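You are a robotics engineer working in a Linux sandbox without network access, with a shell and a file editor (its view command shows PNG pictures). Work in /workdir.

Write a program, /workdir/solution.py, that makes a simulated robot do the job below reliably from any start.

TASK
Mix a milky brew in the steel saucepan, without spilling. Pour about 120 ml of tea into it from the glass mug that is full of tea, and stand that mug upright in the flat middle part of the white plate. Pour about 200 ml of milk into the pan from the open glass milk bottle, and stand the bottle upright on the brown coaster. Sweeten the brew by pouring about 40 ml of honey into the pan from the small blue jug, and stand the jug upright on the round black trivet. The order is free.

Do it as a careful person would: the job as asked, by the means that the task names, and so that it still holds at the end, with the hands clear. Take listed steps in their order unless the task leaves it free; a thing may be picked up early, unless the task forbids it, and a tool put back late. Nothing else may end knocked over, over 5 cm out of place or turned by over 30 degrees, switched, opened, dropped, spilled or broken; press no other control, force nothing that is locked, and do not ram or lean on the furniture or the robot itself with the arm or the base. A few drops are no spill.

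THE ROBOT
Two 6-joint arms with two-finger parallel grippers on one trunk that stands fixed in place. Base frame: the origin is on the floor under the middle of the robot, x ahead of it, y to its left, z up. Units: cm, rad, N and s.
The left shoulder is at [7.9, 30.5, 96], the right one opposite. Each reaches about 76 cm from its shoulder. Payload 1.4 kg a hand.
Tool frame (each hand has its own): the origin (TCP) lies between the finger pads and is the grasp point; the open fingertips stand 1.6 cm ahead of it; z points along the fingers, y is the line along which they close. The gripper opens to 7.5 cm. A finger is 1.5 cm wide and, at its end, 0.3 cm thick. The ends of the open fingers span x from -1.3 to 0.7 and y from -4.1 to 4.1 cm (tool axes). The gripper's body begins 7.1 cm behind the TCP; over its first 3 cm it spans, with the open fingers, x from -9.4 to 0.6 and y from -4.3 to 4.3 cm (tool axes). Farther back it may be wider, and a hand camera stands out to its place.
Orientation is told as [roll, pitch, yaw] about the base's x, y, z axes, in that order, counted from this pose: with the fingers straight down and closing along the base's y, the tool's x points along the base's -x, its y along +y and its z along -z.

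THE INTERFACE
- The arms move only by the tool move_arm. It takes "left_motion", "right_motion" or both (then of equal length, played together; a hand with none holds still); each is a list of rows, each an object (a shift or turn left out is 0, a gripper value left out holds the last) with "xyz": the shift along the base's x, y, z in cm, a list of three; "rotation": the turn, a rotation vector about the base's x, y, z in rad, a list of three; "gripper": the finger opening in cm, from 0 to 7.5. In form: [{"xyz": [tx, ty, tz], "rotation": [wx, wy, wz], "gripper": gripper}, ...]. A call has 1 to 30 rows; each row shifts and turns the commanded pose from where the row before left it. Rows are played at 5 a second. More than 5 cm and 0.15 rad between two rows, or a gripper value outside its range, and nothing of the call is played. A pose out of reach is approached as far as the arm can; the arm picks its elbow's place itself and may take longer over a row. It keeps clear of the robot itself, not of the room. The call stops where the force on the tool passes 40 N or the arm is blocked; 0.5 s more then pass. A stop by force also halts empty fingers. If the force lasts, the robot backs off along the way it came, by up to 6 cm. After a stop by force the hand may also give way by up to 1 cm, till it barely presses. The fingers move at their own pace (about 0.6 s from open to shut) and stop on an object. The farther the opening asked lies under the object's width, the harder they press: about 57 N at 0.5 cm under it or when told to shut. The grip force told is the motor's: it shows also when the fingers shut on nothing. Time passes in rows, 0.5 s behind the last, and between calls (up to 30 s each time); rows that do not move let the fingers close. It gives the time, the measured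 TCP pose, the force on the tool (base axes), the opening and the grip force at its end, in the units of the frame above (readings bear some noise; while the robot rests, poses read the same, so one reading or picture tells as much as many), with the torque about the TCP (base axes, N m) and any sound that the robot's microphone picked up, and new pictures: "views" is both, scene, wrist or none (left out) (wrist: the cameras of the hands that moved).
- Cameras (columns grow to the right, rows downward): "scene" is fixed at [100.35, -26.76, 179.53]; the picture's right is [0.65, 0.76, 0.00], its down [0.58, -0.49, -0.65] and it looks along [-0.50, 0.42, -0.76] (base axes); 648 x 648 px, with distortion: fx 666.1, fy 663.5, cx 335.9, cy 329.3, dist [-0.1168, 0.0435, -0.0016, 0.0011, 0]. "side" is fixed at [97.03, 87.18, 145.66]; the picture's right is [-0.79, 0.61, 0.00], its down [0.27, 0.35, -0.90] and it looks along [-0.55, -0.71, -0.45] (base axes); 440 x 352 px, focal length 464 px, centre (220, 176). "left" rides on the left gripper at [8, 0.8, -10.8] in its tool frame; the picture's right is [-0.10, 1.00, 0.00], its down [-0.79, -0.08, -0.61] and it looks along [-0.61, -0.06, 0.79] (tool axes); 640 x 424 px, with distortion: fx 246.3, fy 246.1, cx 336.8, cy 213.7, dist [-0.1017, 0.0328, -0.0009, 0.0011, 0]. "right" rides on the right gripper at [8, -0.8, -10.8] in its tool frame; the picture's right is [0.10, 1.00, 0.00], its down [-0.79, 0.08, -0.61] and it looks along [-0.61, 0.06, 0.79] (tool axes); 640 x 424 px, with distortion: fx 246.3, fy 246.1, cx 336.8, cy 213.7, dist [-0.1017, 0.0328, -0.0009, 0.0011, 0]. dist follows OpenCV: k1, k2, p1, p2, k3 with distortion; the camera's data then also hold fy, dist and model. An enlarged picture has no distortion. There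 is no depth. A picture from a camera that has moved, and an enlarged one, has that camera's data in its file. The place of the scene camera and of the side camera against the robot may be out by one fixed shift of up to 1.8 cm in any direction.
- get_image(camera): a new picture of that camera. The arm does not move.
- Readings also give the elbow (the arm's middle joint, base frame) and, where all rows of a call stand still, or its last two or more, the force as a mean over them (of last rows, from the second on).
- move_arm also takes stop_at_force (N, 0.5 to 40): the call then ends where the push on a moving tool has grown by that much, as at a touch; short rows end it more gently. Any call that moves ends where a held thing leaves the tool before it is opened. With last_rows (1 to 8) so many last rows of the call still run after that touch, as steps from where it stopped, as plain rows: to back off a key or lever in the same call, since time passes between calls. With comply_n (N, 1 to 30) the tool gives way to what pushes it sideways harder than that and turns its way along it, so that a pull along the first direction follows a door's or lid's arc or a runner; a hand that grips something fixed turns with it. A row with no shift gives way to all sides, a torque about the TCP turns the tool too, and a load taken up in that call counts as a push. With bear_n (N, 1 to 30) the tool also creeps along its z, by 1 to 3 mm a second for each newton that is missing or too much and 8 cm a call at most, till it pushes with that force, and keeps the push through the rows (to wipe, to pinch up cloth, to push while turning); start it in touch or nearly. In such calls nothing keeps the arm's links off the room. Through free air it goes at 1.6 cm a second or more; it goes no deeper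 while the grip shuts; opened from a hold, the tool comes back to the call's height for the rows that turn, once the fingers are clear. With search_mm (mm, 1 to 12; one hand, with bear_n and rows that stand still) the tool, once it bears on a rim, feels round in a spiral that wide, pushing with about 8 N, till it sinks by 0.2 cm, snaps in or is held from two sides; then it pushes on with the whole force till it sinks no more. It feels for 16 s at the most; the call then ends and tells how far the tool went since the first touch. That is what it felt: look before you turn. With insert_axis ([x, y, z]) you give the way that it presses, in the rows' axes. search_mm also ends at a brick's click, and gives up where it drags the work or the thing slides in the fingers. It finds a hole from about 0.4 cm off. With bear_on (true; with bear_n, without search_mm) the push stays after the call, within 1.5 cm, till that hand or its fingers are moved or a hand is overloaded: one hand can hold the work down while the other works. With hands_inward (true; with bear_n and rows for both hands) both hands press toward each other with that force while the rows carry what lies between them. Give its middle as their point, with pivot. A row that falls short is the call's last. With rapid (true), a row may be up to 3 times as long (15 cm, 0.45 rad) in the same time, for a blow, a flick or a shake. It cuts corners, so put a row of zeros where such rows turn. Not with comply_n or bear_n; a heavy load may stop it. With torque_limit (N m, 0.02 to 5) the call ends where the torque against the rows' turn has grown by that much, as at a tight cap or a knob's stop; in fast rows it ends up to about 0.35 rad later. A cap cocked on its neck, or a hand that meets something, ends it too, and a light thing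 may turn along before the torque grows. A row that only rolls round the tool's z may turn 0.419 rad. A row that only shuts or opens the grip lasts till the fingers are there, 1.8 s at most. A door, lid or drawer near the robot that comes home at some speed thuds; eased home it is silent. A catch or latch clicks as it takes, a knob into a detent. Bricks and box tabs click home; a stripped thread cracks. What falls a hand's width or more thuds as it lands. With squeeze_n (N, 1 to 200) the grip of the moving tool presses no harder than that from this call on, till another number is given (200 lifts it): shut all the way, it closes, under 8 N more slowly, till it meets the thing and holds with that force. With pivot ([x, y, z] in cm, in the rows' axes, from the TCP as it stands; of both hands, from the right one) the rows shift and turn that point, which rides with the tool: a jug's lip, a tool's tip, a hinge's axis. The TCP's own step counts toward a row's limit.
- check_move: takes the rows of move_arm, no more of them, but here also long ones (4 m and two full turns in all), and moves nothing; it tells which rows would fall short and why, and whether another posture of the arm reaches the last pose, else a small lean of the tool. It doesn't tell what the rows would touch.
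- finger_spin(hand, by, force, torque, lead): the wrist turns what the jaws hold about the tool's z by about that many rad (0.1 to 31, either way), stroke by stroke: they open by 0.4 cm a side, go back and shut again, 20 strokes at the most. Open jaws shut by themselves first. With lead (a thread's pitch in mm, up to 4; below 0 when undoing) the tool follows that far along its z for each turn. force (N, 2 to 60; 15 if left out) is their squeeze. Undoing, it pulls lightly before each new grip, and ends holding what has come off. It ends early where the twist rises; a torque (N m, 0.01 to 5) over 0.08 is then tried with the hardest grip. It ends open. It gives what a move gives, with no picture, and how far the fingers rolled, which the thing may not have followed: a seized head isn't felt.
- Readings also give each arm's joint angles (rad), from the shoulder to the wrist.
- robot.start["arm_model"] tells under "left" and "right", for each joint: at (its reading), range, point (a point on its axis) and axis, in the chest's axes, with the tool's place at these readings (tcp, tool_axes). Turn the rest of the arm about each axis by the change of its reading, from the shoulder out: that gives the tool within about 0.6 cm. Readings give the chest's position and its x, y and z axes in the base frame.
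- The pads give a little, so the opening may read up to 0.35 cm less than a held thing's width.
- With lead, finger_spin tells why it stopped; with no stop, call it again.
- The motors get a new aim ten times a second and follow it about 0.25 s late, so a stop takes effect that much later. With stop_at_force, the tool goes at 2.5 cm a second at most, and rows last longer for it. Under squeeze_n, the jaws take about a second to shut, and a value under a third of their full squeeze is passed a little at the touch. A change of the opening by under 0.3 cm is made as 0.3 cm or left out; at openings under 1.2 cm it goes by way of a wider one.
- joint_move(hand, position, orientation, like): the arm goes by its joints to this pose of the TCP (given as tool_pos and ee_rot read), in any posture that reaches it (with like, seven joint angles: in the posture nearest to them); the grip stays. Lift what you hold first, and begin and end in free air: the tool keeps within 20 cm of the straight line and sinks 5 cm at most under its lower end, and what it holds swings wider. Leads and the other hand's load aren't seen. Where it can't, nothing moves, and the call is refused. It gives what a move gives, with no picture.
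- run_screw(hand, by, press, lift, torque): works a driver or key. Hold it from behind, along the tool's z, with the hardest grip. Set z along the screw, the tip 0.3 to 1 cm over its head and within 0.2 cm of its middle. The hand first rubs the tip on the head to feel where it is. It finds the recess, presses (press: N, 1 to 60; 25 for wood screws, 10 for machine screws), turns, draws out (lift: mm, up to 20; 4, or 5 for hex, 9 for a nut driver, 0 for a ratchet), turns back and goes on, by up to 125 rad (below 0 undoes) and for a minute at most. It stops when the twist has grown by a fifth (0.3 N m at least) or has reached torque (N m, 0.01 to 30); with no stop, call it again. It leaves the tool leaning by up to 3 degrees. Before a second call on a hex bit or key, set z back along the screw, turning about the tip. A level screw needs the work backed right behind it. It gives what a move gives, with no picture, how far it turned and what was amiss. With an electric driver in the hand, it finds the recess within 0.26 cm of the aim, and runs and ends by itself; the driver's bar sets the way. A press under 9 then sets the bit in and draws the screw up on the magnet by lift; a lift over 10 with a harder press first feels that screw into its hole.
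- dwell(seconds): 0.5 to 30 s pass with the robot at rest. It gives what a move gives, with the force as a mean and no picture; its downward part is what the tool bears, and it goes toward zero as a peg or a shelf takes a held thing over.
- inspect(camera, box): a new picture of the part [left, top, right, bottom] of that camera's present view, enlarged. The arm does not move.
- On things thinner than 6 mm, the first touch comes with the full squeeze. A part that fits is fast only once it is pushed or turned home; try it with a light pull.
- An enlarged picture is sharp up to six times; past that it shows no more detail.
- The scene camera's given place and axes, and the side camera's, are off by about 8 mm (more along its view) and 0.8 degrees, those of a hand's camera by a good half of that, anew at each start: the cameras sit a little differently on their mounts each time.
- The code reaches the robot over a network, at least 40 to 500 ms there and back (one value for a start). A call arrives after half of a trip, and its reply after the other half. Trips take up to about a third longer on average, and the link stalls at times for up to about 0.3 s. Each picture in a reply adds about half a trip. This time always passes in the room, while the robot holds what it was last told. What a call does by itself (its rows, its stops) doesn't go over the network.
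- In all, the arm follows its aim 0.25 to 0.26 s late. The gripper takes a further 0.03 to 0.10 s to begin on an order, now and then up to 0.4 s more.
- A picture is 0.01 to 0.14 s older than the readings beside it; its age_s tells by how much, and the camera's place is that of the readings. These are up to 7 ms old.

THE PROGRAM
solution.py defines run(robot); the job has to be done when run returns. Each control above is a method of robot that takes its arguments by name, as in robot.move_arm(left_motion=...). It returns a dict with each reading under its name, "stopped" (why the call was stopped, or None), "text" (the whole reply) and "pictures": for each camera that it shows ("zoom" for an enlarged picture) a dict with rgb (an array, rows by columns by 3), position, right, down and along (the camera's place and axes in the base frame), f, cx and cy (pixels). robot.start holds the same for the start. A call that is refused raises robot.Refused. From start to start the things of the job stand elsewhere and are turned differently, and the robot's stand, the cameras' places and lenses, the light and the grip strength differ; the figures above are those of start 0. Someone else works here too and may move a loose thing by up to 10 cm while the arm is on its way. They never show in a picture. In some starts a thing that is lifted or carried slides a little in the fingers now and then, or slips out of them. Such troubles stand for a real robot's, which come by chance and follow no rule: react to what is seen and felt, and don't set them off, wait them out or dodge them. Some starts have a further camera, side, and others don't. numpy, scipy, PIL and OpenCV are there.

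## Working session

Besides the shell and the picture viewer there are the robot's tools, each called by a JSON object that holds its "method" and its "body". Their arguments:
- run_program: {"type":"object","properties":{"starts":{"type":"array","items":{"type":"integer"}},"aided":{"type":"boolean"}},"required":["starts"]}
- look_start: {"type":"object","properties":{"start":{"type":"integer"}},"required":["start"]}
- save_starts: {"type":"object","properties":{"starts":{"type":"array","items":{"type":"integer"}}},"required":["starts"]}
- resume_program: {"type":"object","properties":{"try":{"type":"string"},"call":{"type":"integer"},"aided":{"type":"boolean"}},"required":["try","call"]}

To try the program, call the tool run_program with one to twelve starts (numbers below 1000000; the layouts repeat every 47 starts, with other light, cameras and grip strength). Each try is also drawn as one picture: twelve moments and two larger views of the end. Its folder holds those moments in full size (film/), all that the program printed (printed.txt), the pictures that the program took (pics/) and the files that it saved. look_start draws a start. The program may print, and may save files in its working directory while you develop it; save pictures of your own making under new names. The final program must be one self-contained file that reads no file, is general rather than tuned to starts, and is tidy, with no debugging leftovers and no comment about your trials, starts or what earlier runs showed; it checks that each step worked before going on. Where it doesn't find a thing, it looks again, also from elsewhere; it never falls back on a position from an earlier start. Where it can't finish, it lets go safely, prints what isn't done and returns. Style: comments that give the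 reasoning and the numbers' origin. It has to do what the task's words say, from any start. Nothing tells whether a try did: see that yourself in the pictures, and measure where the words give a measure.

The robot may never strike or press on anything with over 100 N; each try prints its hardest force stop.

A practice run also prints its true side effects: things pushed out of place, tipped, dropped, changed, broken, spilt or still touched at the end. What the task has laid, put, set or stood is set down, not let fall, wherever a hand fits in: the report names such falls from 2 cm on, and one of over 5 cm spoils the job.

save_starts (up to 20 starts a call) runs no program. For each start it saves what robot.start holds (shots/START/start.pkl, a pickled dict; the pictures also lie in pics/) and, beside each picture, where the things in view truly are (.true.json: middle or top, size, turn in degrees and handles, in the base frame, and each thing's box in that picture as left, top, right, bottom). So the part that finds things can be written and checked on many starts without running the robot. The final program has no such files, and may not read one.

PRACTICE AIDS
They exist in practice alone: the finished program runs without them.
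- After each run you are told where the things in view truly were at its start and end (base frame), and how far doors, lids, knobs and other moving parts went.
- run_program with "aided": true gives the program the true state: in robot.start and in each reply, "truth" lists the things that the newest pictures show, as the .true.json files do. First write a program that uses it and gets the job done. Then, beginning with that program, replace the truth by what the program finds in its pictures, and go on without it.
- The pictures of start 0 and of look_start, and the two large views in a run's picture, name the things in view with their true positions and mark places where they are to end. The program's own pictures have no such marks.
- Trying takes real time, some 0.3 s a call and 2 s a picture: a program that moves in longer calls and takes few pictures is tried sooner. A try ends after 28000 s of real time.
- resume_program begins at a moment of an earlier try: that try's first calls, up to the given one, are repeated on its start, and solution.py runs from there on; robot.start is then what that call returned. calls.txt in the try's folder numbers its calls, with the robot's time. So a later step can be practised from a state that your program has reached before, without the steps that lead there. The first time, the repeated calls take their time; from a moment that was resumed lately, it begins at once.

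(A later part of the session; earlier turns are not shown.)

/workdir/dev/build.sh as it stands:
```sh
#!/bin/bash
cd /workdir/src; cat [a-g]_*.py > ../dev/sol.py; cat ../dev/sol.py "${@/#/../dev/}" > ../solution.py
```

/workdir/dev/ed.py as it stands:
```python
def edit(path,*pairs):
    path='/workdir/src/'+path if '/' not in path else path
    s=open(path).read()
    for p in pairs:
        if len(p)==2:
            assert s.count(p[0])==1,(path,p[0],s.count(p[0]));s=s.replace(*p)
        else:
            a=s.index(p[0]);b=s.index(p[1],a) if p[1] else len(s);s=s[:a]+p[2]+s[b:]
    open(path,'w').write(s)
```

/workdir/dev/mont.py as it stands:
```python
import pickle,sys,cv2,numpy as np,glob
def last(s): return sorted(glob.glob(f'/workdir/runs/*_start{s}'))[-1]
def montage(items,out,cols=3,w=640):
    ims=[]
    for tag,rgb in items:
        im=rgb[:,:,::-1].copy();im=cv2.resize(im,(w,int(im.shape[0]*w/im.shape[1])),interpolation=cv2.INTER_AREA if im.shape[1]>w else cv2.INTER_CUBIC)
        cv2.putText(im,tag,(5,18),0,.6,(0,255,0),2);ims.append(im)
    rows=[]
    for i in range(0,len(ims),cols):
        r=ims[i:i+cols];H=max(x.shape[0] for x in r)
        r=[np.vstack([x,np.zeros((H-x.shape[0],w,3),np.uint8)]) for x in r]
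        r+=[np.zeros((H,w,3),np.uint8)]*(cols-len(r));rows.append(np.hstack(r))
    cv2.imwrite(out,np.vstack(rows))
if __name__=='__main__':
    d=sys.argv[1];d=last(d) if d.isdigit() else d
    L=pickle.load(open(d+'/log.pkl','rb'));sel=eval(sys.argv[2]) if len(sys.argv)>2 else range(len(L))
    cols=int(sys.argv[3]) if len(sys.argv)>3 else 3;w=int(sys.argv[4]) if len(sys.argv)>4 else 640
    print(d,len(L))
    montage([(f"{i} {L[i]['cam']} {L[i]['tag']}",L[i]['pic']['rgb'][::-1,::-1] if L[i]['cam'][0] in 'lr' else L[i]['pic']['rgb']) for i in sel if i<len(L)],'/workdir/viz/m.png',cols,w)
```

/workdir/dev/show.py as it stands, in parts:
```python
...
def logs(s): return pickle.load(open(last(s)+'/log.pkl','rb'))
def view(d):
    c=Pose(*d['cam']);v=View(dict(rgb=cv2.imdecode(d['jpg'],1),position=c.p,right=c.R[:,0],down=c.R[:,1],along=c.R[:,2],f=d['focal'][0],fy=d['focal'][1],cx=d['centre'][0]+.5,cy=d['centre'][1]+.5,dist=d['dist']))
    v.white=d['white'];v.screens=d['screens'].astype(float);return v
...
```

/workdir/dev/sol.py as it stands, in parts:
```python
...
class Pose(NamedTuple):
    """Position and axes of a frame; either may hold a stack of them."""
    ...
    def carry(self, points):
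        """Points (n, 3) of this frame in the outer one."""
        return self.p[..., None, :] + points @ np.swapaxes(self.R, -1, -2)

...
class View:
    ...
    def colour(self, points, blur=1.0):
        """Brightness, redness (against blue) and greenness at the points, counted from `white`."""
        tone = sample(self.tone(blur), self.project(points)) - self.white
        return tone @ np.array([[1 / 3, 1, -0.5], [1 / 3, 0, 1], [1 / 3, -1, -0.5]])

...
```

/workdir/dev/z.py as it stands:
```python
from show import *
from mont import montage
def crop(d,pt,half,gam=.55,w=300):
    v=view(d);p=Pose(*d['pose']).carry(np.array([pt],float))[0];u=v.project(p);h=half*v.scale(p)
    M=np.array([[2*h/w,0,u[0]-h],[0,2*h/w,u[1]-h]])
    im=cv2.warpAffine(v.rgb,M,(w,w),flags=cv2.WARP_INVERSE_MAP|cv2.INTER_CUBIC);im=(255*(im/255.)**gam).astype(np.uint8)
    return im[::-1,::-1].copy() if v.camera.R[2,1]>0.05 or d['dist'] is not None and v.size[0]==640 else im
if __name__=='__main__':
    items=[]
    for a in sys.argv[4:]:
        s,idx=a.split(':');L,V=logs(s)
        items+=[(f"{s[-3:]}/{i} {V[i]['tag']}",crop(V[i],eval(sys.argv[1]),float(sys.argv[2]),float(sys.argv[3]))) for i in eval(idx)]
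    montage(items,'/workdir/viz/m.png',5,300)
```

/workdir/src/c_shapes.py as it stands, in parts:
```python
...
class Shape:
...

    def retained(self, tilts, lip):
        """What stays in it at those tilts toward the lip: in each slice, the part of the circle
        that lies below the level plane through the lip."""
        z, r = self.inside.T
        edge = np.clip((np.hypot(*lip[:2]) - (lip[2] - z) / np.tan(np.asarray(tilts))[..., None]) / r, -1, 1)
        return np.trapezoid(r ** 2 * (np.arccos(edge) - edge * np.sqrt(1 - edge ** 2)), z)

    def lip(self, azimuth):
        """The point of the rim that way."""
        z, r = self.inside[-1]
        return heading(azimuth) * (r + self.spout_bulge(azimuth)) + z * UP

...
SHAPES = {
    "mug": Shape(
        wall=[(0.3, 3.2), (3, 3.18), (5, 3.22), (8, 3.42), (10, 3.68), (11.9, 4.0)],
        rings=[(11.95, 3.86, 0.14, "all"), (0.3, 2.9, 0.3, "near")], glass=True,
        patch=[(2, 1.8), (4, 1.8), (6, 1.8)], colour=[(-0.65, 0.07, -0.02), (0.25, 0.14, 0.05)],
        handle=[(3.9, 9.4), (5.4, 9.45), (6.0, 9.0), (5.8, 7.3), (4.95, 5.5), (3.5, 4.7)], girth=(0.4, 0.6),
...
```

{"method": "run_program", "body": {"starts": [13,26,34,3,6,9,19], "aided": true}}

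```text
start 13: the program ran to its end; ended at 117 s after 77 calls; force stops 0; side effects: spilled 16 ml or g; something was spilt; picture: runs/022_start13/film.png
truly, at the start (base frame, cm): glass mug middle [51.1, 5.9, 96.1], turned -135.0 degrees; steel saucepan middle [57.0, 16.0, 96.2], turned -90.0 degrees; white plate top [46.6, -18.4, 90.8], turned -85.0 degrees; glass milk bottle middle [63.2, 46.2, 99.4], turned 173.0 degrees; coaster top [49.4, 57.6, 90.6], turned 11.0 degrees; milk jug middle [40.4, 27.8, 95.0], turned 78.0 degrees; trivet top [70.0, 2.0, 91.8], turned -90.0 degrees; teaspoon middle [45.0, -40.0, 90.7], turned 0.0 degrees; white plate middle [46.6, -18.4, 91.0], turned -85.0 degrees; coaster middle [49.4, 57.6, 90.3], turned 11.0 degrees; tea cupboard drawer middle [59.2, -37.5, 77.9], slid to 0.0 (shut 0.0, open 47.5); top drawer unit drawer middle [59.1, 25.0, 77.9], slid to 0.0 (shut 0.0, open 47.5); tea strainer middle [66.5, -25.0, 92.4], turned 82.0 degrees; second drawer unit drawer middle [59.1, 25.0, 63.5], slid to 0.0 (shut 0.0, open 47.5); ginger slice middle [69.8, -49.2, 91.7], turned -90.0 degrees; ginger slice middle [68.2, -53.7, 91.7], turned -43.0 degrees
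truly, at the end (base frame, cm): glass mug middle [51.1, 5.9, 96.1], turned -135.0 degrees; steel saucepan middle [57.0, 16.0, 96.2], turned -90.0 degrees; white plate top [46.6, -18.4, 90.8], turned -85.0 degrees; glass milk bottle middle [63.2, 46.2, 99.4], turned 173.0 degrees; coaster top [49.4, 57.6, 90.6], turned 11.0 degrees; milk jug middle [40.8, 27.7, 95.0], turned 77.0 degrees; trivet top [70.0, 2.0, 91.8], turned -90.0 degrees; teaspoon middle [45.0, -40.0, 90.7], turned 0.0 degrees; coaster middle [49.4, 57.6, 90.3], turned 11.0 degrees
truly, parts that move: tea cupboard drawer slides from 0 (shut) to 475 (open) mm: 0 at the start, 0 to 0 on the way, 0 at the end; top drawer unit drawer slides from 0 (shut) to 475 (open) mm: 0 at the start, 0 to 0 on the way, 0 at the end; second drawer unit drawer slides from 0 (shut) to 475 (open) mm: 0 at the start, 0 to 0 on the way, 0 at the end; cooktop plus key slides from 0 (shut) to 2 (open) mm: -0 at the start, -0 to -0 on the way, -0 at the end; cooktop minus key slides from 0 (shut) to 2 (open) mm: -0 at the start, -0 to -0 on the way, -0 at the end
ready 56.7 62 6.02; top 72.5 77

start 26: the program ran to its end; ended at 102 s after 74 calls; force stops 0; side effects: spilled 9 ml or g; something was spilt; picture: runs/022_start26/film.png
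truly, at the start (base frame, cm): glass mug middle [51.1, 5.9, 96.1], turned -135.0 degrees; steel saucepan middle [57.0, 16.0, 96.2], turned -90.0 degrees; white plate top [44.6, -14.7, 90.8], turned -86.0 degrees; glass milk bottle middle [51.3, 52.6, 99.4], turned 76.0 degrees; coaster top [38.9, 48.4, 90.6], turned 173.0 degrees; milk jug middle [41.8, 20.5, 95.0], turned -85.0 degrees; trivet top [70.0, 2.0, 91.8], turned -90.0 degrees; coaster middle [38.9, 48.4, 90.3], turned 173.0 degrees; teaspoon middle [45.0, -40.0, 90.7], turned 0.0 degrees; white plate middle [44.6, -14.7, 91.0], turned -86.0 degrees; tea cupboard drawer middle [59.2, -37.5, 77.9], slid to 0.0 (shut 0.0, open 47.5); top drawer unit drawer middle [59.1, 25.0, 77.9], slid to 0.0 (shut 0.0, open 47.5); tea strainer middle [66.5, -25.0, 92.4], turned 82.0 degrees; second drawer unit drawer middle [59.1, 25.0, 63.5], slid to 0.0 (shut 0.0, open 47.5); ginger slice middle [69.8, -49.2, 91.7], turned -90.0 degrees; ginger slice middle [68.2, -53.7, 91.7], turned -43.0 degrees
truly, at the end (base frame, cm): glass mug middle [51.1, 5.9, 96.1], turned -135.0 degrees; steel saucepan middle [57.0, 16.0, 96.2], turned -90.0 degrees; white plate top [44.6, -14.7, 90.8], turned -86.0 degrees; glass milk bottle middle [51.3, 52.6, 99.4], turned 76.0 degrees; coaster top [38.9, 48.4, 90.6], turned 173.0 degrees; milk jug middle [41.3, 20.7, 95.0], turned -82.0 degrees; trivet top [70.0, 2.0, 91.8], turned -90.0 degrees; coaster middle [38.9, 48.4, 90.3], turned 173.0 degrees; teaspoon middle [45.0, -40.0, 90.7], turned 0.0 degrees
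truly, parts that move: tea cupboard drawer slides from 0 (shut) to 475 (open) mm: 0 at the start, 0 to 0 on the way, 0 at the end; top drawer unit drawer slides from 0 (shut) to 475 (open) mm: 0 at the start, 0 to 0 on the way, 0 at the end; second drawer unit drawer slides from 0 (shut) to 475 (open) mm: 0 at the start, 0 to 0 on the way, 0 at the end; cooktop plus key slides from 0 (shut) to 2 (open) mm: -0 at the start, -0 to -0 on the way, -0 at the end
ready 56.3 58 5.95; top 77.2 76

start 34: the program ran to its end; ended at 107 s after 77 calls; force stops 0; side effects: spilled 37 ml or g; something was spilt; picture: runs/022_start34/film.png
truly, at the start (base frame, cm): glass mug middle [51.1, 5.9, 96.1], turned -135.0 degrees; steel saucepan middle [57.0, 16.0, 96.2], turned -90.0 degrees; white plate top [43.4, -19.6, 90.8], turned 5.0 degrees; glass milk bottle middle [63.5, 43.4, 99.4], turned -170.0 degrees; coaster top [47.9, 44.3, 90.6], turned 1.0 degrees; milk jug middle [40.7, 27.3, 95.0], turned -85.0 degrees; trivet top [70.0, 2.0, 91.8], turned -90.0 degrees; teaspoon middle [45.0, -40.0, 90.7], turned 0.0 degrees; white plate middle [43.4, -19.6, 91.0], turned 5.0 degrees; coaster middle [47.9, 44.3, 90.3], turned 1.0 degrees; tea cupboard drawer middle [59.2, -37.5, 77.9], slid to 0.0 (shut 0.0, open 47.5); tea strainer middle [66.5, -25.0, 92.4], turned 82.0 degrees; ginger slice middle [69.8, -49.2, 91.7], turned -90.0 degrees; ginger slice middle [68.2, -53.7, 91.7], turned -43.0 degrees
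truly, at the end (base frame, cm): glass mug middle [51.1, 5.9, 96.1], turned -135.0 degrees; steel saucepan middle [57.0, 16.0, 96.2], turned -90.0 degrees; white plate top [43.4, -19.6, 90.8], turned 5.0 degrees; glass milk bottle middle [63.5, 43.4, 99.4], turned -170.0 degrees; coaster top [47.9, 44.3, 90.6], turned 1.0 degrees; milk jug middle [40.8, 27.7, 95.0], turned -84.0 degrees; trivet top [70.0, 2.0, 91.8], turned -90.0 degrees; coaster middle [47.9, 44.3, 90.3], turned 1.0 degrees; teaspoon middle [45.0, -40.0, 90.7], turned 0.0 degrees; white plate middle [43.4, -19.6, 91.0], turned 5.0 degrees
truly, parts that move: tea cupboard drawer slides from 0 (shut) to 475 (open) mm: 0 at the start, 0 to 0 on the way, 0 at the end; top drawer unit drawer slides from 0 (shut) to 475 (open) mm: 0 at the start, 0 to 0 on the way, 0 at the end; cooktop plus key slides from 0 (shut) to 2 (open) mm: -0 at the start, -0 to -0 on the way, -0 at the end; second drawer unit drawer slides from 0 (shut) to 475 (open) mm: 0 at the start, 0 to 0 on the way, 0 at the end; cooktop minus key slides from 0 (shut) to 2 (open) mm: -0 at the start, -0 to -0 on the way, -0 at the end
ready 57.1 60 5.97; top 82.3 87

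start 3: the program ran to its end; ended at 144 s after 76 calls; force stops 0; side effects: spilled 119 ml or g; something was spilt; picture: runs/022_start3/film.png
truly, at the start (base frame, cm): glass mug middle [46.1, 5.9, 96.1], turned -135.0 degrees; steel saucepan middle [52.0, 16.0, 96.2], turned -90.0 degrees; white plate top [39.9, -21.6, 90.8], turned -16.0 degrees; glass milk bottle middle [62.6, 45.0, 99.4], turned -9.0 degrees; coaster top [38.6, 57.4, 90.6], turned -25.0 degrees; milk jug middle [34.5, 26.7, 95.0], turned 73.0 degrees; trivet top [65.0, 2.0, 91.8], turned -90.0 degrees; teaspoon middle [40.0, -40.0, 90.7], turned 0.0 degrees; coaster middle [38.6, 57.4, 90.3], turned -25.0 degrees; white plate middle [39.9, -21.6, 91.0], turned -16.0 degrees; top drawer unit drawer middle [54.1, 25.0, 77.9], slid to 0.0 (shut 0.0, open 47.5); tea cupboard drawer middle [54.2, -37.5, 77.9], slid to 0.0 (shut 0.0, open 47.5)
truly, at the end (base frame, cm): glass mug middle [45.7, 6.3, 96.1], turned -135.0 degrees; steel saucepan middle [52.0, 16.0, 96.2], turned -90.0 degrees; white plate top [39.9, -21.6, 90.8], turned -16.0 degrees; glass milk bottle middle [62.6, 45.0, 99.4], turned -9.0 degrees; coaster top [38.6, 57.4, 90.6], turned -25.0 degrees; milk jug middle [34.5, 26.7, 95.0], turned 73.0 degrees; trivet top [65.0, 2.0, 91.8], turned -90.0 degrees; teaspoon middle [40.0, -40.0, 90.7], turned 0.0 degrees; coaster middle [38.6, 57.4, 90.3], turned -25.0 degrees; white plate middle [39.9, -21.6, 91.0], turned -16.0 degrees
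truly, parts that move: top drawer unit drawer slides from 0 (shut) to 475 (open) mm: 0 at the start, 0 to 0 on the way, 0 at the end; tea cupboard drawer slides from 0 (shut) to 475 (open) mm: 0 at the start, 0 to 0 on the way, 0 at the end; second drawer unit drawer slides from 0 (shut) to 475 (open) mm: 0 at the start, 0 to 0 on the way, 0 at the end; cooktop plus key slides from 0 (shut) to 2 (open) mm: -0 at the start, -0 to -0 on the way, -0 at the end; cooktop minus key slides from 0 (shut) to 2 (open) mm: -0 at the start, -0 to -0 on the way, -0 at the end
ready 41.3 42 7.1; t 70.8
ready 42.1 43 7.08; t 86.5
ready 41.4 42 7.08; t 100.8

start 6: the program ran to its end; ended at 136 s after 75 calls; force stops 0; side effects: spilled 26 ml or g; something was spilt; picture: runs/022_start6/film.png
truly, at the start (base frame, cm): glass mug middle [51.1, 5.9, 96.1], turned -135.0 degrees; steel saucepan middle [57.0, 16.0, 96.2], turned -90.0 degrees; white plate top [49.0, -11.0, 90.8], turned -90.0 degrees; glass milk bottle middle [56.1, 52.9, 99.4], turned -27.0 degrees; coaster top [43.2, 49.0, 90.6], turned 108.0 degrees; milk jug middle [39.8, 20.4, 95.0], turned 105.0 degrees; trivet top [70.0, 2.0, 91.8], turned -90.0 degrees; coaster middle [43.2, 49.0, 90.3], turned 108.0 degrees; white plate middle [49.0, -11.0, 91.0], turned -90.0 degrees; tea cupboard drawer middle [59.2, -37.5, 77.9], slid to 0.0 (shut 0.0, open 47.5); top drawer unit drawer middle [59.1, 25.0, 77.9], slid to 0.0 (shut 0.0, open 47.5); tea strainer middle [66.5, -25.0, 92.4], turned 82.0 degrees; second drawer unit drawer middle [59.1, 25.0, 63.5], slid to 0.0 (shut 0.0, open 47.5); ginger slice middle [69.8, -49.2, 91.7], turned -90.0 degrees; ginger slice middle [68.2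, -53.7, 91.7], turned -43.0 degrees
truly, at the end (base frame, cm): glass mug middle [51.6, 6.2, 96.1], turned -121.0 degrees; steel saucepan middle [57.1, 16.0, 96.2], turned -89.0 degrees; white plate top [49.0, -11.0, 90.8], turned -90.0 degrees; glass milk bottle middle [56.1, 52.9, 99.4], turned -27.0 degrees; coaster top [43.2, 49.0, 90.6], turned 108.0 degrees; milk jug middle [39.8, 20.4, 95.0], turned 105.0 degrees; trivet top [70.0, 2.0, 91.8], turned -90.0 degrees; coaster middle [43.2, 49.0, 90.3], turned 108.0 degrees; teaspoon middle [45.0, -40.0, 90.7], turned 0.0 degrees
truly, parts that move: tea cupboard drawer slides from 0 (shut) to 475 (open) mm: 0 at the start, 0 to 0 on the way, 0 at the end; top drawer unit drawer slides from 0 (shut) to 475 (open) mm: 0 at the start, 0 to 0 on the way, 0 at the end; second drawer unit drawer slides from 0 (shut) to 475 (open) mm: 0 at the start, 0 to 0 on the way, 0 at the end; cooktop plus key slides from 0 (shut) to 2 (open) mm: -0 at the start, -0 to -0 on the way, -0 at the end; cooktop minus key slides from 0 (shut) to 2 (open) mm: -0 at the start, -0 to -0 on the way, -0 at the end
ready 41.9 34 7.07; t 80.2
ready 42.0 37 6.78; t 97.1

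start 9: the program ran to its end; ended at 167 s after 75 calls; force stops 0; side effects: spilled 190 ml or g; something was spilt; picture: runs/022_start9/film.png
truly, at the start (base frame, cm): glass mug middle [51.1, 10.9, 96.1], turned -135.0 degrees; steel saucepan middle [57.0, 21.0, 96.2], turned -90.0 degrees; white plate top [47.3, -12.3, 90.8], turned 165.0 degrees; glass milk bottle middle [56.1, 61.7, 99.4], turned 2.0 degrees; coaster top [40.7, 62.5, 90.6], turned 28.0 degrees; milk jug middle [39.1, 25.9, 95.0], turned 93.0 degrees; trivet top [70.0, 7.0, 91.8], turned -90.0 degrees; teaspoon middle [45.0, -35.0, 90.7], turned 0.0 degrees; white plate middle [47.3, -12.3, 91.0], turned 165.0 degrees; coaster middle [40.7, 62.5, 90.3], turned 28.0 degrees; tea cupboard drawer middle [59.2, -32.5, 77.9], slid to 0.0 (shut 0.0, open 47.5); top drawer unit drawer middle [59.1, 30.0, 77.9], slid to 0.0 (shut 0.0, open 47.5); tea strainer middle [66.5, -20.0, 92.4], turned 82.0 degrees; second drawer unit drawer middle [59.1, 30.0, 63.5], slid to 0.0 (shut 0.0, open 47.5); ginger slice middle [69.8, -44.2, 91.7], turned -90.0 degrees; ginger slice middle [68.2, -48.7, 91.7], turned -43.0 degrees
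truly, at the end (base frame, cm): glass mug middle [51.1, 10.9, 96.1], turned -135.0 degrees; steel saucepan middle [57.0, 21.0, 96.2], turned -90.0 degrees; white plate top [47.3, -12.3, 90.8], turned 165.0 degrees; glass milk bottle middle [55.5, 62.7, 99.4], turned 6.0 degrees; coaster top [40.7, 62.5, 90.6], turned 28.0 degrees; milk jug middle [39.1, 25.9, 95.0], turned 93.0 degrees; trivet top [70.0, 7.0, 91.8], turned -90.0 degrees; teaspoon middle [45.0, -35.0, 90.7], turned 0.0 degrees; coaster middle [40.7, 62.5, 90.3], turned 28.0 degrees
truly, parts that move: tea cupboard drawer slides from 0 (shut) to 475 (open) mm: 0 at the start, 0 to 0 on the way, 0 at the end; top drawer unit drawer slides from 0 (shut) to 475 (open) mm: 0 at the start, 0 to 0 on the way, 0 at the end; second drawer unit drawer slides from 0 (shut) to 475 (open) mm: 0 at the start, 0 to 0 on the way, 0 at the end; cooktop plus key slides from 0 (shut) to 2 (open) mm: -0 at the start, -0 to -0 on the way, -0 at the end; cooktop minus key slides from 0 (shut) to 2 (open) mm: -0 at the start, -0 to -0 on the way, -0 at the end; cooktop power key slides from 0 (shut) to 2 (open) mm: -0 at the start, -0 to -0 on the way, -0 at the end
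ready 72.1 70 6.65; t 81.7
ready 72.4 70 6.67; t 103.4
ready 72.2 70 6.65; t 124.9

start 19: the program ran to its end; ended at 109 s after 57 calls; force stops 0; side effects: spilled 94 ml or g; something was spilt; picture: runs/022_start19/film.png
truly, at the start (base frame, cm): glass mug middle [51.1, 5.9, 96.1], turned -135.0 degrees; steel saucepan middle [57.0, 16.0, 96.2], turned -90.0 degrees; white plate top [43.4, -18.6, 90.8], turned -79.0 degrees; glass milk bottle middle [55.8, 42.4, 99.4], turned -108.0 degrees; coaster top [40.8, 47.9, 90.6], turned 93.0 degrees; milk jug middle [40.6, 21.3, 95.0], turned 69.0 degrees; trivet top [70.0, 2.0, 91.8], turned -90.0 degrees; teaspoon middle [45.0, -40.0, 90.7], turned 0.0 degrees; coaster middle [40.8, 47.9, 90.3], turned 93.0 degrees; white plate middle [43.4, -18.6, 91.0], turned -79.0 degrees; top drawer unit drawer middle [59.1, 25.0, 77.9], slid to 0.0 (shut 0.0, open 47.5); tea cupboard drawer middle [59.2, -37.5, 77.9], slid to 0.0 (shut 0.0, open 47.5); second drawer unit drawer middle [59.1, 25.0, 63.5], slid to 0.0 (shut 0.0, open 47.5); tea strainer middle [66.5, -25.0, 92.4], turned 82.0 degrees; ginger slice middle [68.2, -53.7, 91.7], turned -43.0 degrees
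truly, at the end (base frame, cm): glass mug middle [51.1, 5.9, 96.1], turned -135.0 degrees; steel saucepan middle [57.0, 16.0, 96.2], turned -90.0 degrees; white plate top [43.4, -18.6, 90.8], turned -79.0 degrees; glass milk bottle middle [57.6, 43.2, 99.4], turned -113.0 degrees; coaster top [40.8, 47.9, 90.6], turned 92.0 degrees; milk jug middle [40.6, 21.3, 95.0], turned 69.0 degrees; trivet top [70.0, 2.0, 91.8], turned -90.0 degrees; coaster middle [40.8, 47.9, 90.3], turned 92.0 degrees; teaspoon middle [45.0, -40.0, 90.7], turned 0.0 degrees
truly, parts that move: top drawer unit drawer slides from 0 (shut) to 475 (open) mm: 0 at the start, 0 to 0 on the way, 0 at the end; tea cupboard drawer slides from 0 (shut) to 475 (open) mm: 0 at the start, 0 to 0 on the way, 0 at the end; second drawer unit drawer slides from 0 (shut) to 475 (open) mm: 0 at the start, 0 to 0 on the way, 0 at the end; cooktop plus key slides from 0 (shut) to 2 (open) mm: -0 at the start, -0 to -0 on the way, -0 at the end; cooktop minus key slides from 0 (shut) to 2 (open) mm: -0 at the start, -0 to -0 on the way, -0 at the end
ready 71.1 69 6.35; t 61.8
ready 72.2 70 6.35; t 78.5
```

```bash
cd /workdir/dev; python3 show.py 34 "?" | cut -c1-700; python3 - <<'E'
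from show import *
for s in (13,26,34):
    L,V=logs(s);print(s,[(d['tag'],round(d['t'],1),float(d['tilt']),d['true']) for d in V if 't' in d and 'tilt' in d][4:])
E
python3 z.py "(-2.5,0,8.5)" 5 .6 "13:[12,14,16,18,22]" "26:[14,16,18,20,22]" "34:[16,17,19,22,24]"
```

```text
[(0, 'take', 'jug'), (1, 'take', 'jug'), (2, 'take', 'jug'), (3, 'take', 'jug'), (4, 'hold', 'jug'), (5, 'hold', 'jug'), (6, 'hold', 'jug'), (7, 'gauge', 'jug'), (8, 'ready', 'jug'), (9, 't58.5', 'jug'), (10, 't60.0', 'jug'), (11, 't61.5', 'jug'), (12, 't63.0', 'jug'), (13, 't64.5', 'jug'), (14, 't66.0', 'jug'), (15, 't67.5', 'jug'), (16, 't69.0', 'jug'), (17, 'h0', 'jug'), (18, 'h1', 'jug'), (19, 'h2', 'jug'), (20, 'h3', 'jug'), (21, 'h4', 'jug'), (22, 'h5', 'jug'), (23, 'hold', 'jug'), (24, 'gauge', 'jug'), (25, 'after', 'jug')]
13 [('t61.5', 62.8, 61.4, 66), ('t63.0', 64.5, 62.8, 68), ('t64.5', 66.3, 64.3, 69), ('t66.0', 68.0, 65.8, 71), ('t67.5', 69.7, 67.9, 73), ('t69.0', 71.5, 69.4, 74), ('h0', 73.4, 72.5, 77), ('h1', 73.4, 72.5, 77), ('h2', 73.4, 72.5, 77), ('h3', 73.4, 72.5, 77), ('h4', 73.4, 72.5, 77), ('h5', 73.4, 72.5, 77), ('gauge', 90.7, 15.0, 21)]
26 [('t61.5', 52.3, 60.8, 63), ('t63.0', 53.6, 62.5, 64), ('t64.5', 54.9, 63.7, 66), ('t66.0', 56.2, 65.5, 67), ('t67.5', 57.5, 66.8, 69), ('t69.0', 58.9, 68.6, 71), ('h0', 60.3, 77.2, 76), ('h1', 60.3, 77.2, 76), ('h2', 60.3, 77.2, 76), ('h3', 60.3, 77.2, 76), ('h4', 60.3, 77.2, 76), ('h5', 60.3, 77.2, 76), ('gauge', 74.6, 11.3, 15)]
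34 [('t61.5', 54.4, 61.4, 64), ('t63.0', 55.9, 63.2, 66), ('t64.5', 57.4, 64.6, 68), ('t66.0', 58.9, 66.3, 70), ('t67.5', 60.3, 67.7, 71), ('t69.0', 61.8, 69.4, 73), ('h0', 63.5, 82.3, 87), ('h1', 63.5, 82.3, 87), ('h2', 63.5, 82.3, 87), ('h3', 63.5, 82.3, 87), ('h4', 63.5, 82.3, 87), ('h5', 63.5, 82.3, 87), ('gauge', 80.7, 14.9, 17)]
```

View /workdir/viz/m.png

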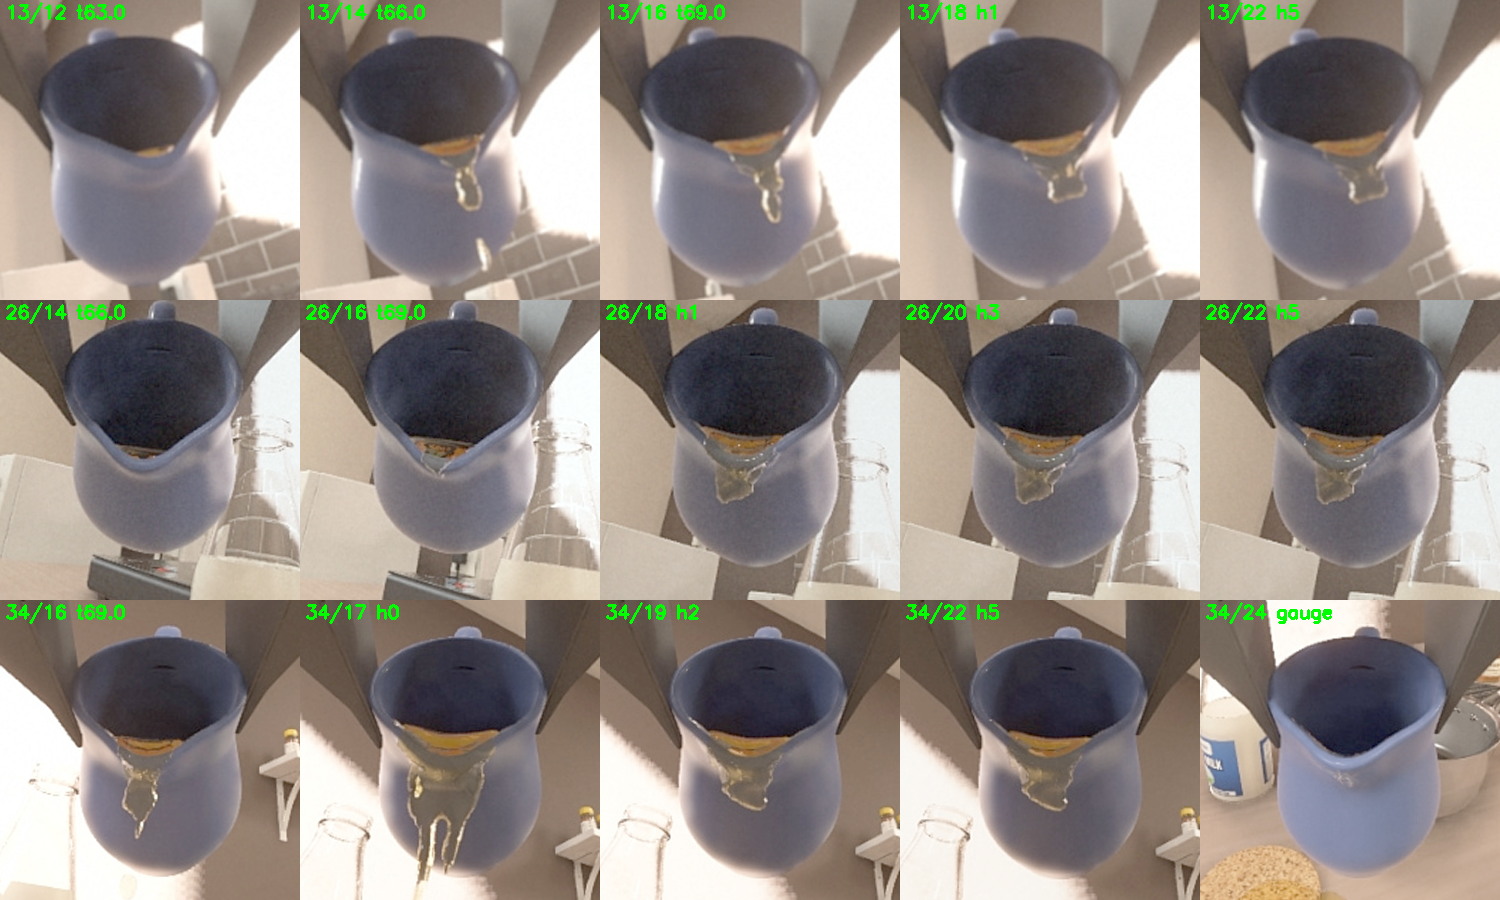

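```bash
cd /workdir/dev; python3 - <<'E'
from ed import edit
edit('c_shapes.py',("    def retained(self, tilts, lip):","    def lip(self",'''    def retained(self, tilts):
        """What stays in it at those tilts: in each slice, the part of the circle that lies below
        the highest point that the liquid has to pass on its way out."""
        (z, r), tilts = self.inside.T, np.asarray(tilts)[..., None]
        floor = z * np.cos(tilts) - r * np.sin(tilts)
        weir = np.maximum.accumulate(floor[..., ::-1], -1)[..., ::-1]
        edge = np.clip((z * np.cos(tilts) - weir) / (r * np.sin(tilts)), -1, 1)
        return np.trapezoid(r ** 2 * (np.arccos(edge) - edge * np.sqrt(1 - edge ** 2)), z)

'''))
E
./build.sh; python3 - <<'E'
from show import *
J=SHAPES['jug'];t=np.arange(50,101,5);print(t,J.retained(np.radians(t)).round())
L,V=logs(6);print([(i,d['tag']) for i,d in enumerate(V)])
for s in (13,26,34,'020_start11','019_start0','020_start0'):
    L,V=logs(s);d=V[4];v=view(d);p=Pose(*d['pose'])
    zs=np.arange(2.5,7,.05);r=np.interp(zs,*J.inside.T);c=v.colour(p.carry(np.c_[r,0*r,zs]))[:,1];print(s,zs[np.argmin(np.gradient(c))].round(2),end='; ')
E
echo; grep -A40 "w 7.0\|w 7.1" ../runs/022_start6/out.txt | head -34 | cut -c1-110; python3 show.py 6 "[3,4,5,6,8,9,11,12]" 4 400
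```

```text
[ 50  55  60  65  70  75  80  85  90  95 100] [182. 161. 136. 109.  83.  58.  36.  19.   7.   2.   0.]
[(0, 'take'), (1, 'take'), (2, 'take'), (3, 'take'), (4, 'hold'), (5, 'hold'), (6, 'hold'), (7, 'gauge'), (8, 'ready'), (9, 'hold'), (10, 'gauge'), (11, 'ready'), (12, 'hold'), (13, 'gauge'), (14, 'after')]
13 4.25; 26 4.2; 34 4.05; 020_start11 4.0; 019_start0 4.25; 020_start0 4.3; 
   #30 t=51.2 left n=4 [51.53  6.24 96.56] F [ 4.4 -4.  -0.4] w 7.07 57.9 
hold [[-0.11  0.07  0.  ]
 [-1.69  4.31 -0.5 ]] 0.69
   #32 t=53.5 left n=7 [51.44  6.19 96.65] F [-2.6  3.1 -5.1] w 7.07 57.6 
borne 3.6998252741021767
   #33 t=56.1 left n=10 [47.9   4.59 98.72] F [ 0.6  0.9 -8. ] w 7.07 58.2 
borne 5.593950401909485
hold [[-0.18 -0.13  0.38]
 [-3.62  2.65 -0.04]] 0.62
travel room 3.0
   #35 t=58.8 left n=8 [ 47.76   4.7  107.85] F [ -5.3   8.9 -10.6] w 7.07 58.1 
   #36 t=63.0 left n=18 [ 51.77  26.58 107.81] F [ 4.5 -2.1 -1.8] w 7.07 58.0 
   #37 t=67.2 left n=18 [ 43.2   46.94 107.72] F [ 4.   1.  -1.9] w 7.07 58.0 
   #38 t=68.8 left n=5 [ 43.06  46.92 106.27] F [ 2.4  0.8 -2.5] w 7.07 58.0 
hold [[ 0.39  0.26 -0.56]
 [ 0.26 -0.14 -0.  ]] 0.64
   #42 t=73.7 left n=11 [ 43.57  44.02 107.57] F [ 0.7 -1.5 -3.9] w 7.07 57.7 
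   #43 t=75.1 left n=4 [ 43.53  44.09 107.62] F [ 1.8 -0.2 -4.3] w 7.07 58.2 
ready 41.9 34 7.07
   #45 t=80.2 left n=22 [ 43.16  44.93 106.92] F [ 0.7  1.2 -4.8] w 7.07 57.0 
t 80.2
   #46 t=82.9 left n=8 [ 42.41  46.61 106.29] F [ 2.6  1.  -2.9] w 6.79 57.1 
   #47 t=84.3 left n=4 [ 42.53  46.84 106.6 ] F [ 3.6  1.  -2.9] w 6.79 56.8 
   #48 t=85.7 left n=4 [ 42.55  46.85 106.81] F [ 6.   1.8 -1.2] w 6.79 57.1 
hold [[ 0.15 -0.16  0.55]
 [ 1.28 -3.4   0.04]] 0.65
   #52 t=90.5 left n=11 [ 43.53  43.86 107.11] F [ 1.3 -0.6 -1. ] w 6.79 57.0 
   #53 t=91.9 left n=4 [ 43.8   43.97 107.19] F [-1.1  0.1 -2.9] w 6.78 56.9 
ready 42.0 37 6.78
   #55 t=97.1 left n=22 [ 43.69  44.58 106.14] F [ 0.5  1.4 -5.7] w 6.78 56.4 
t 97.1
   #56 t=99.5 left n=9 [ 42.57  46.95 105.5 ] F [ 2.9  1.4 -1.9] w 6.78 56.6 
   #57 t=100.9 left n=4 [ 42.62  47.07 105.92] F [ 2.4  1.3 -4.4] w 6.78 56.6 
   #58 t=102.3 left n=4 [ 42.67  47.05 106.36] F [ 3.4  2.1 -3.5] w 6.78 56.2 
```

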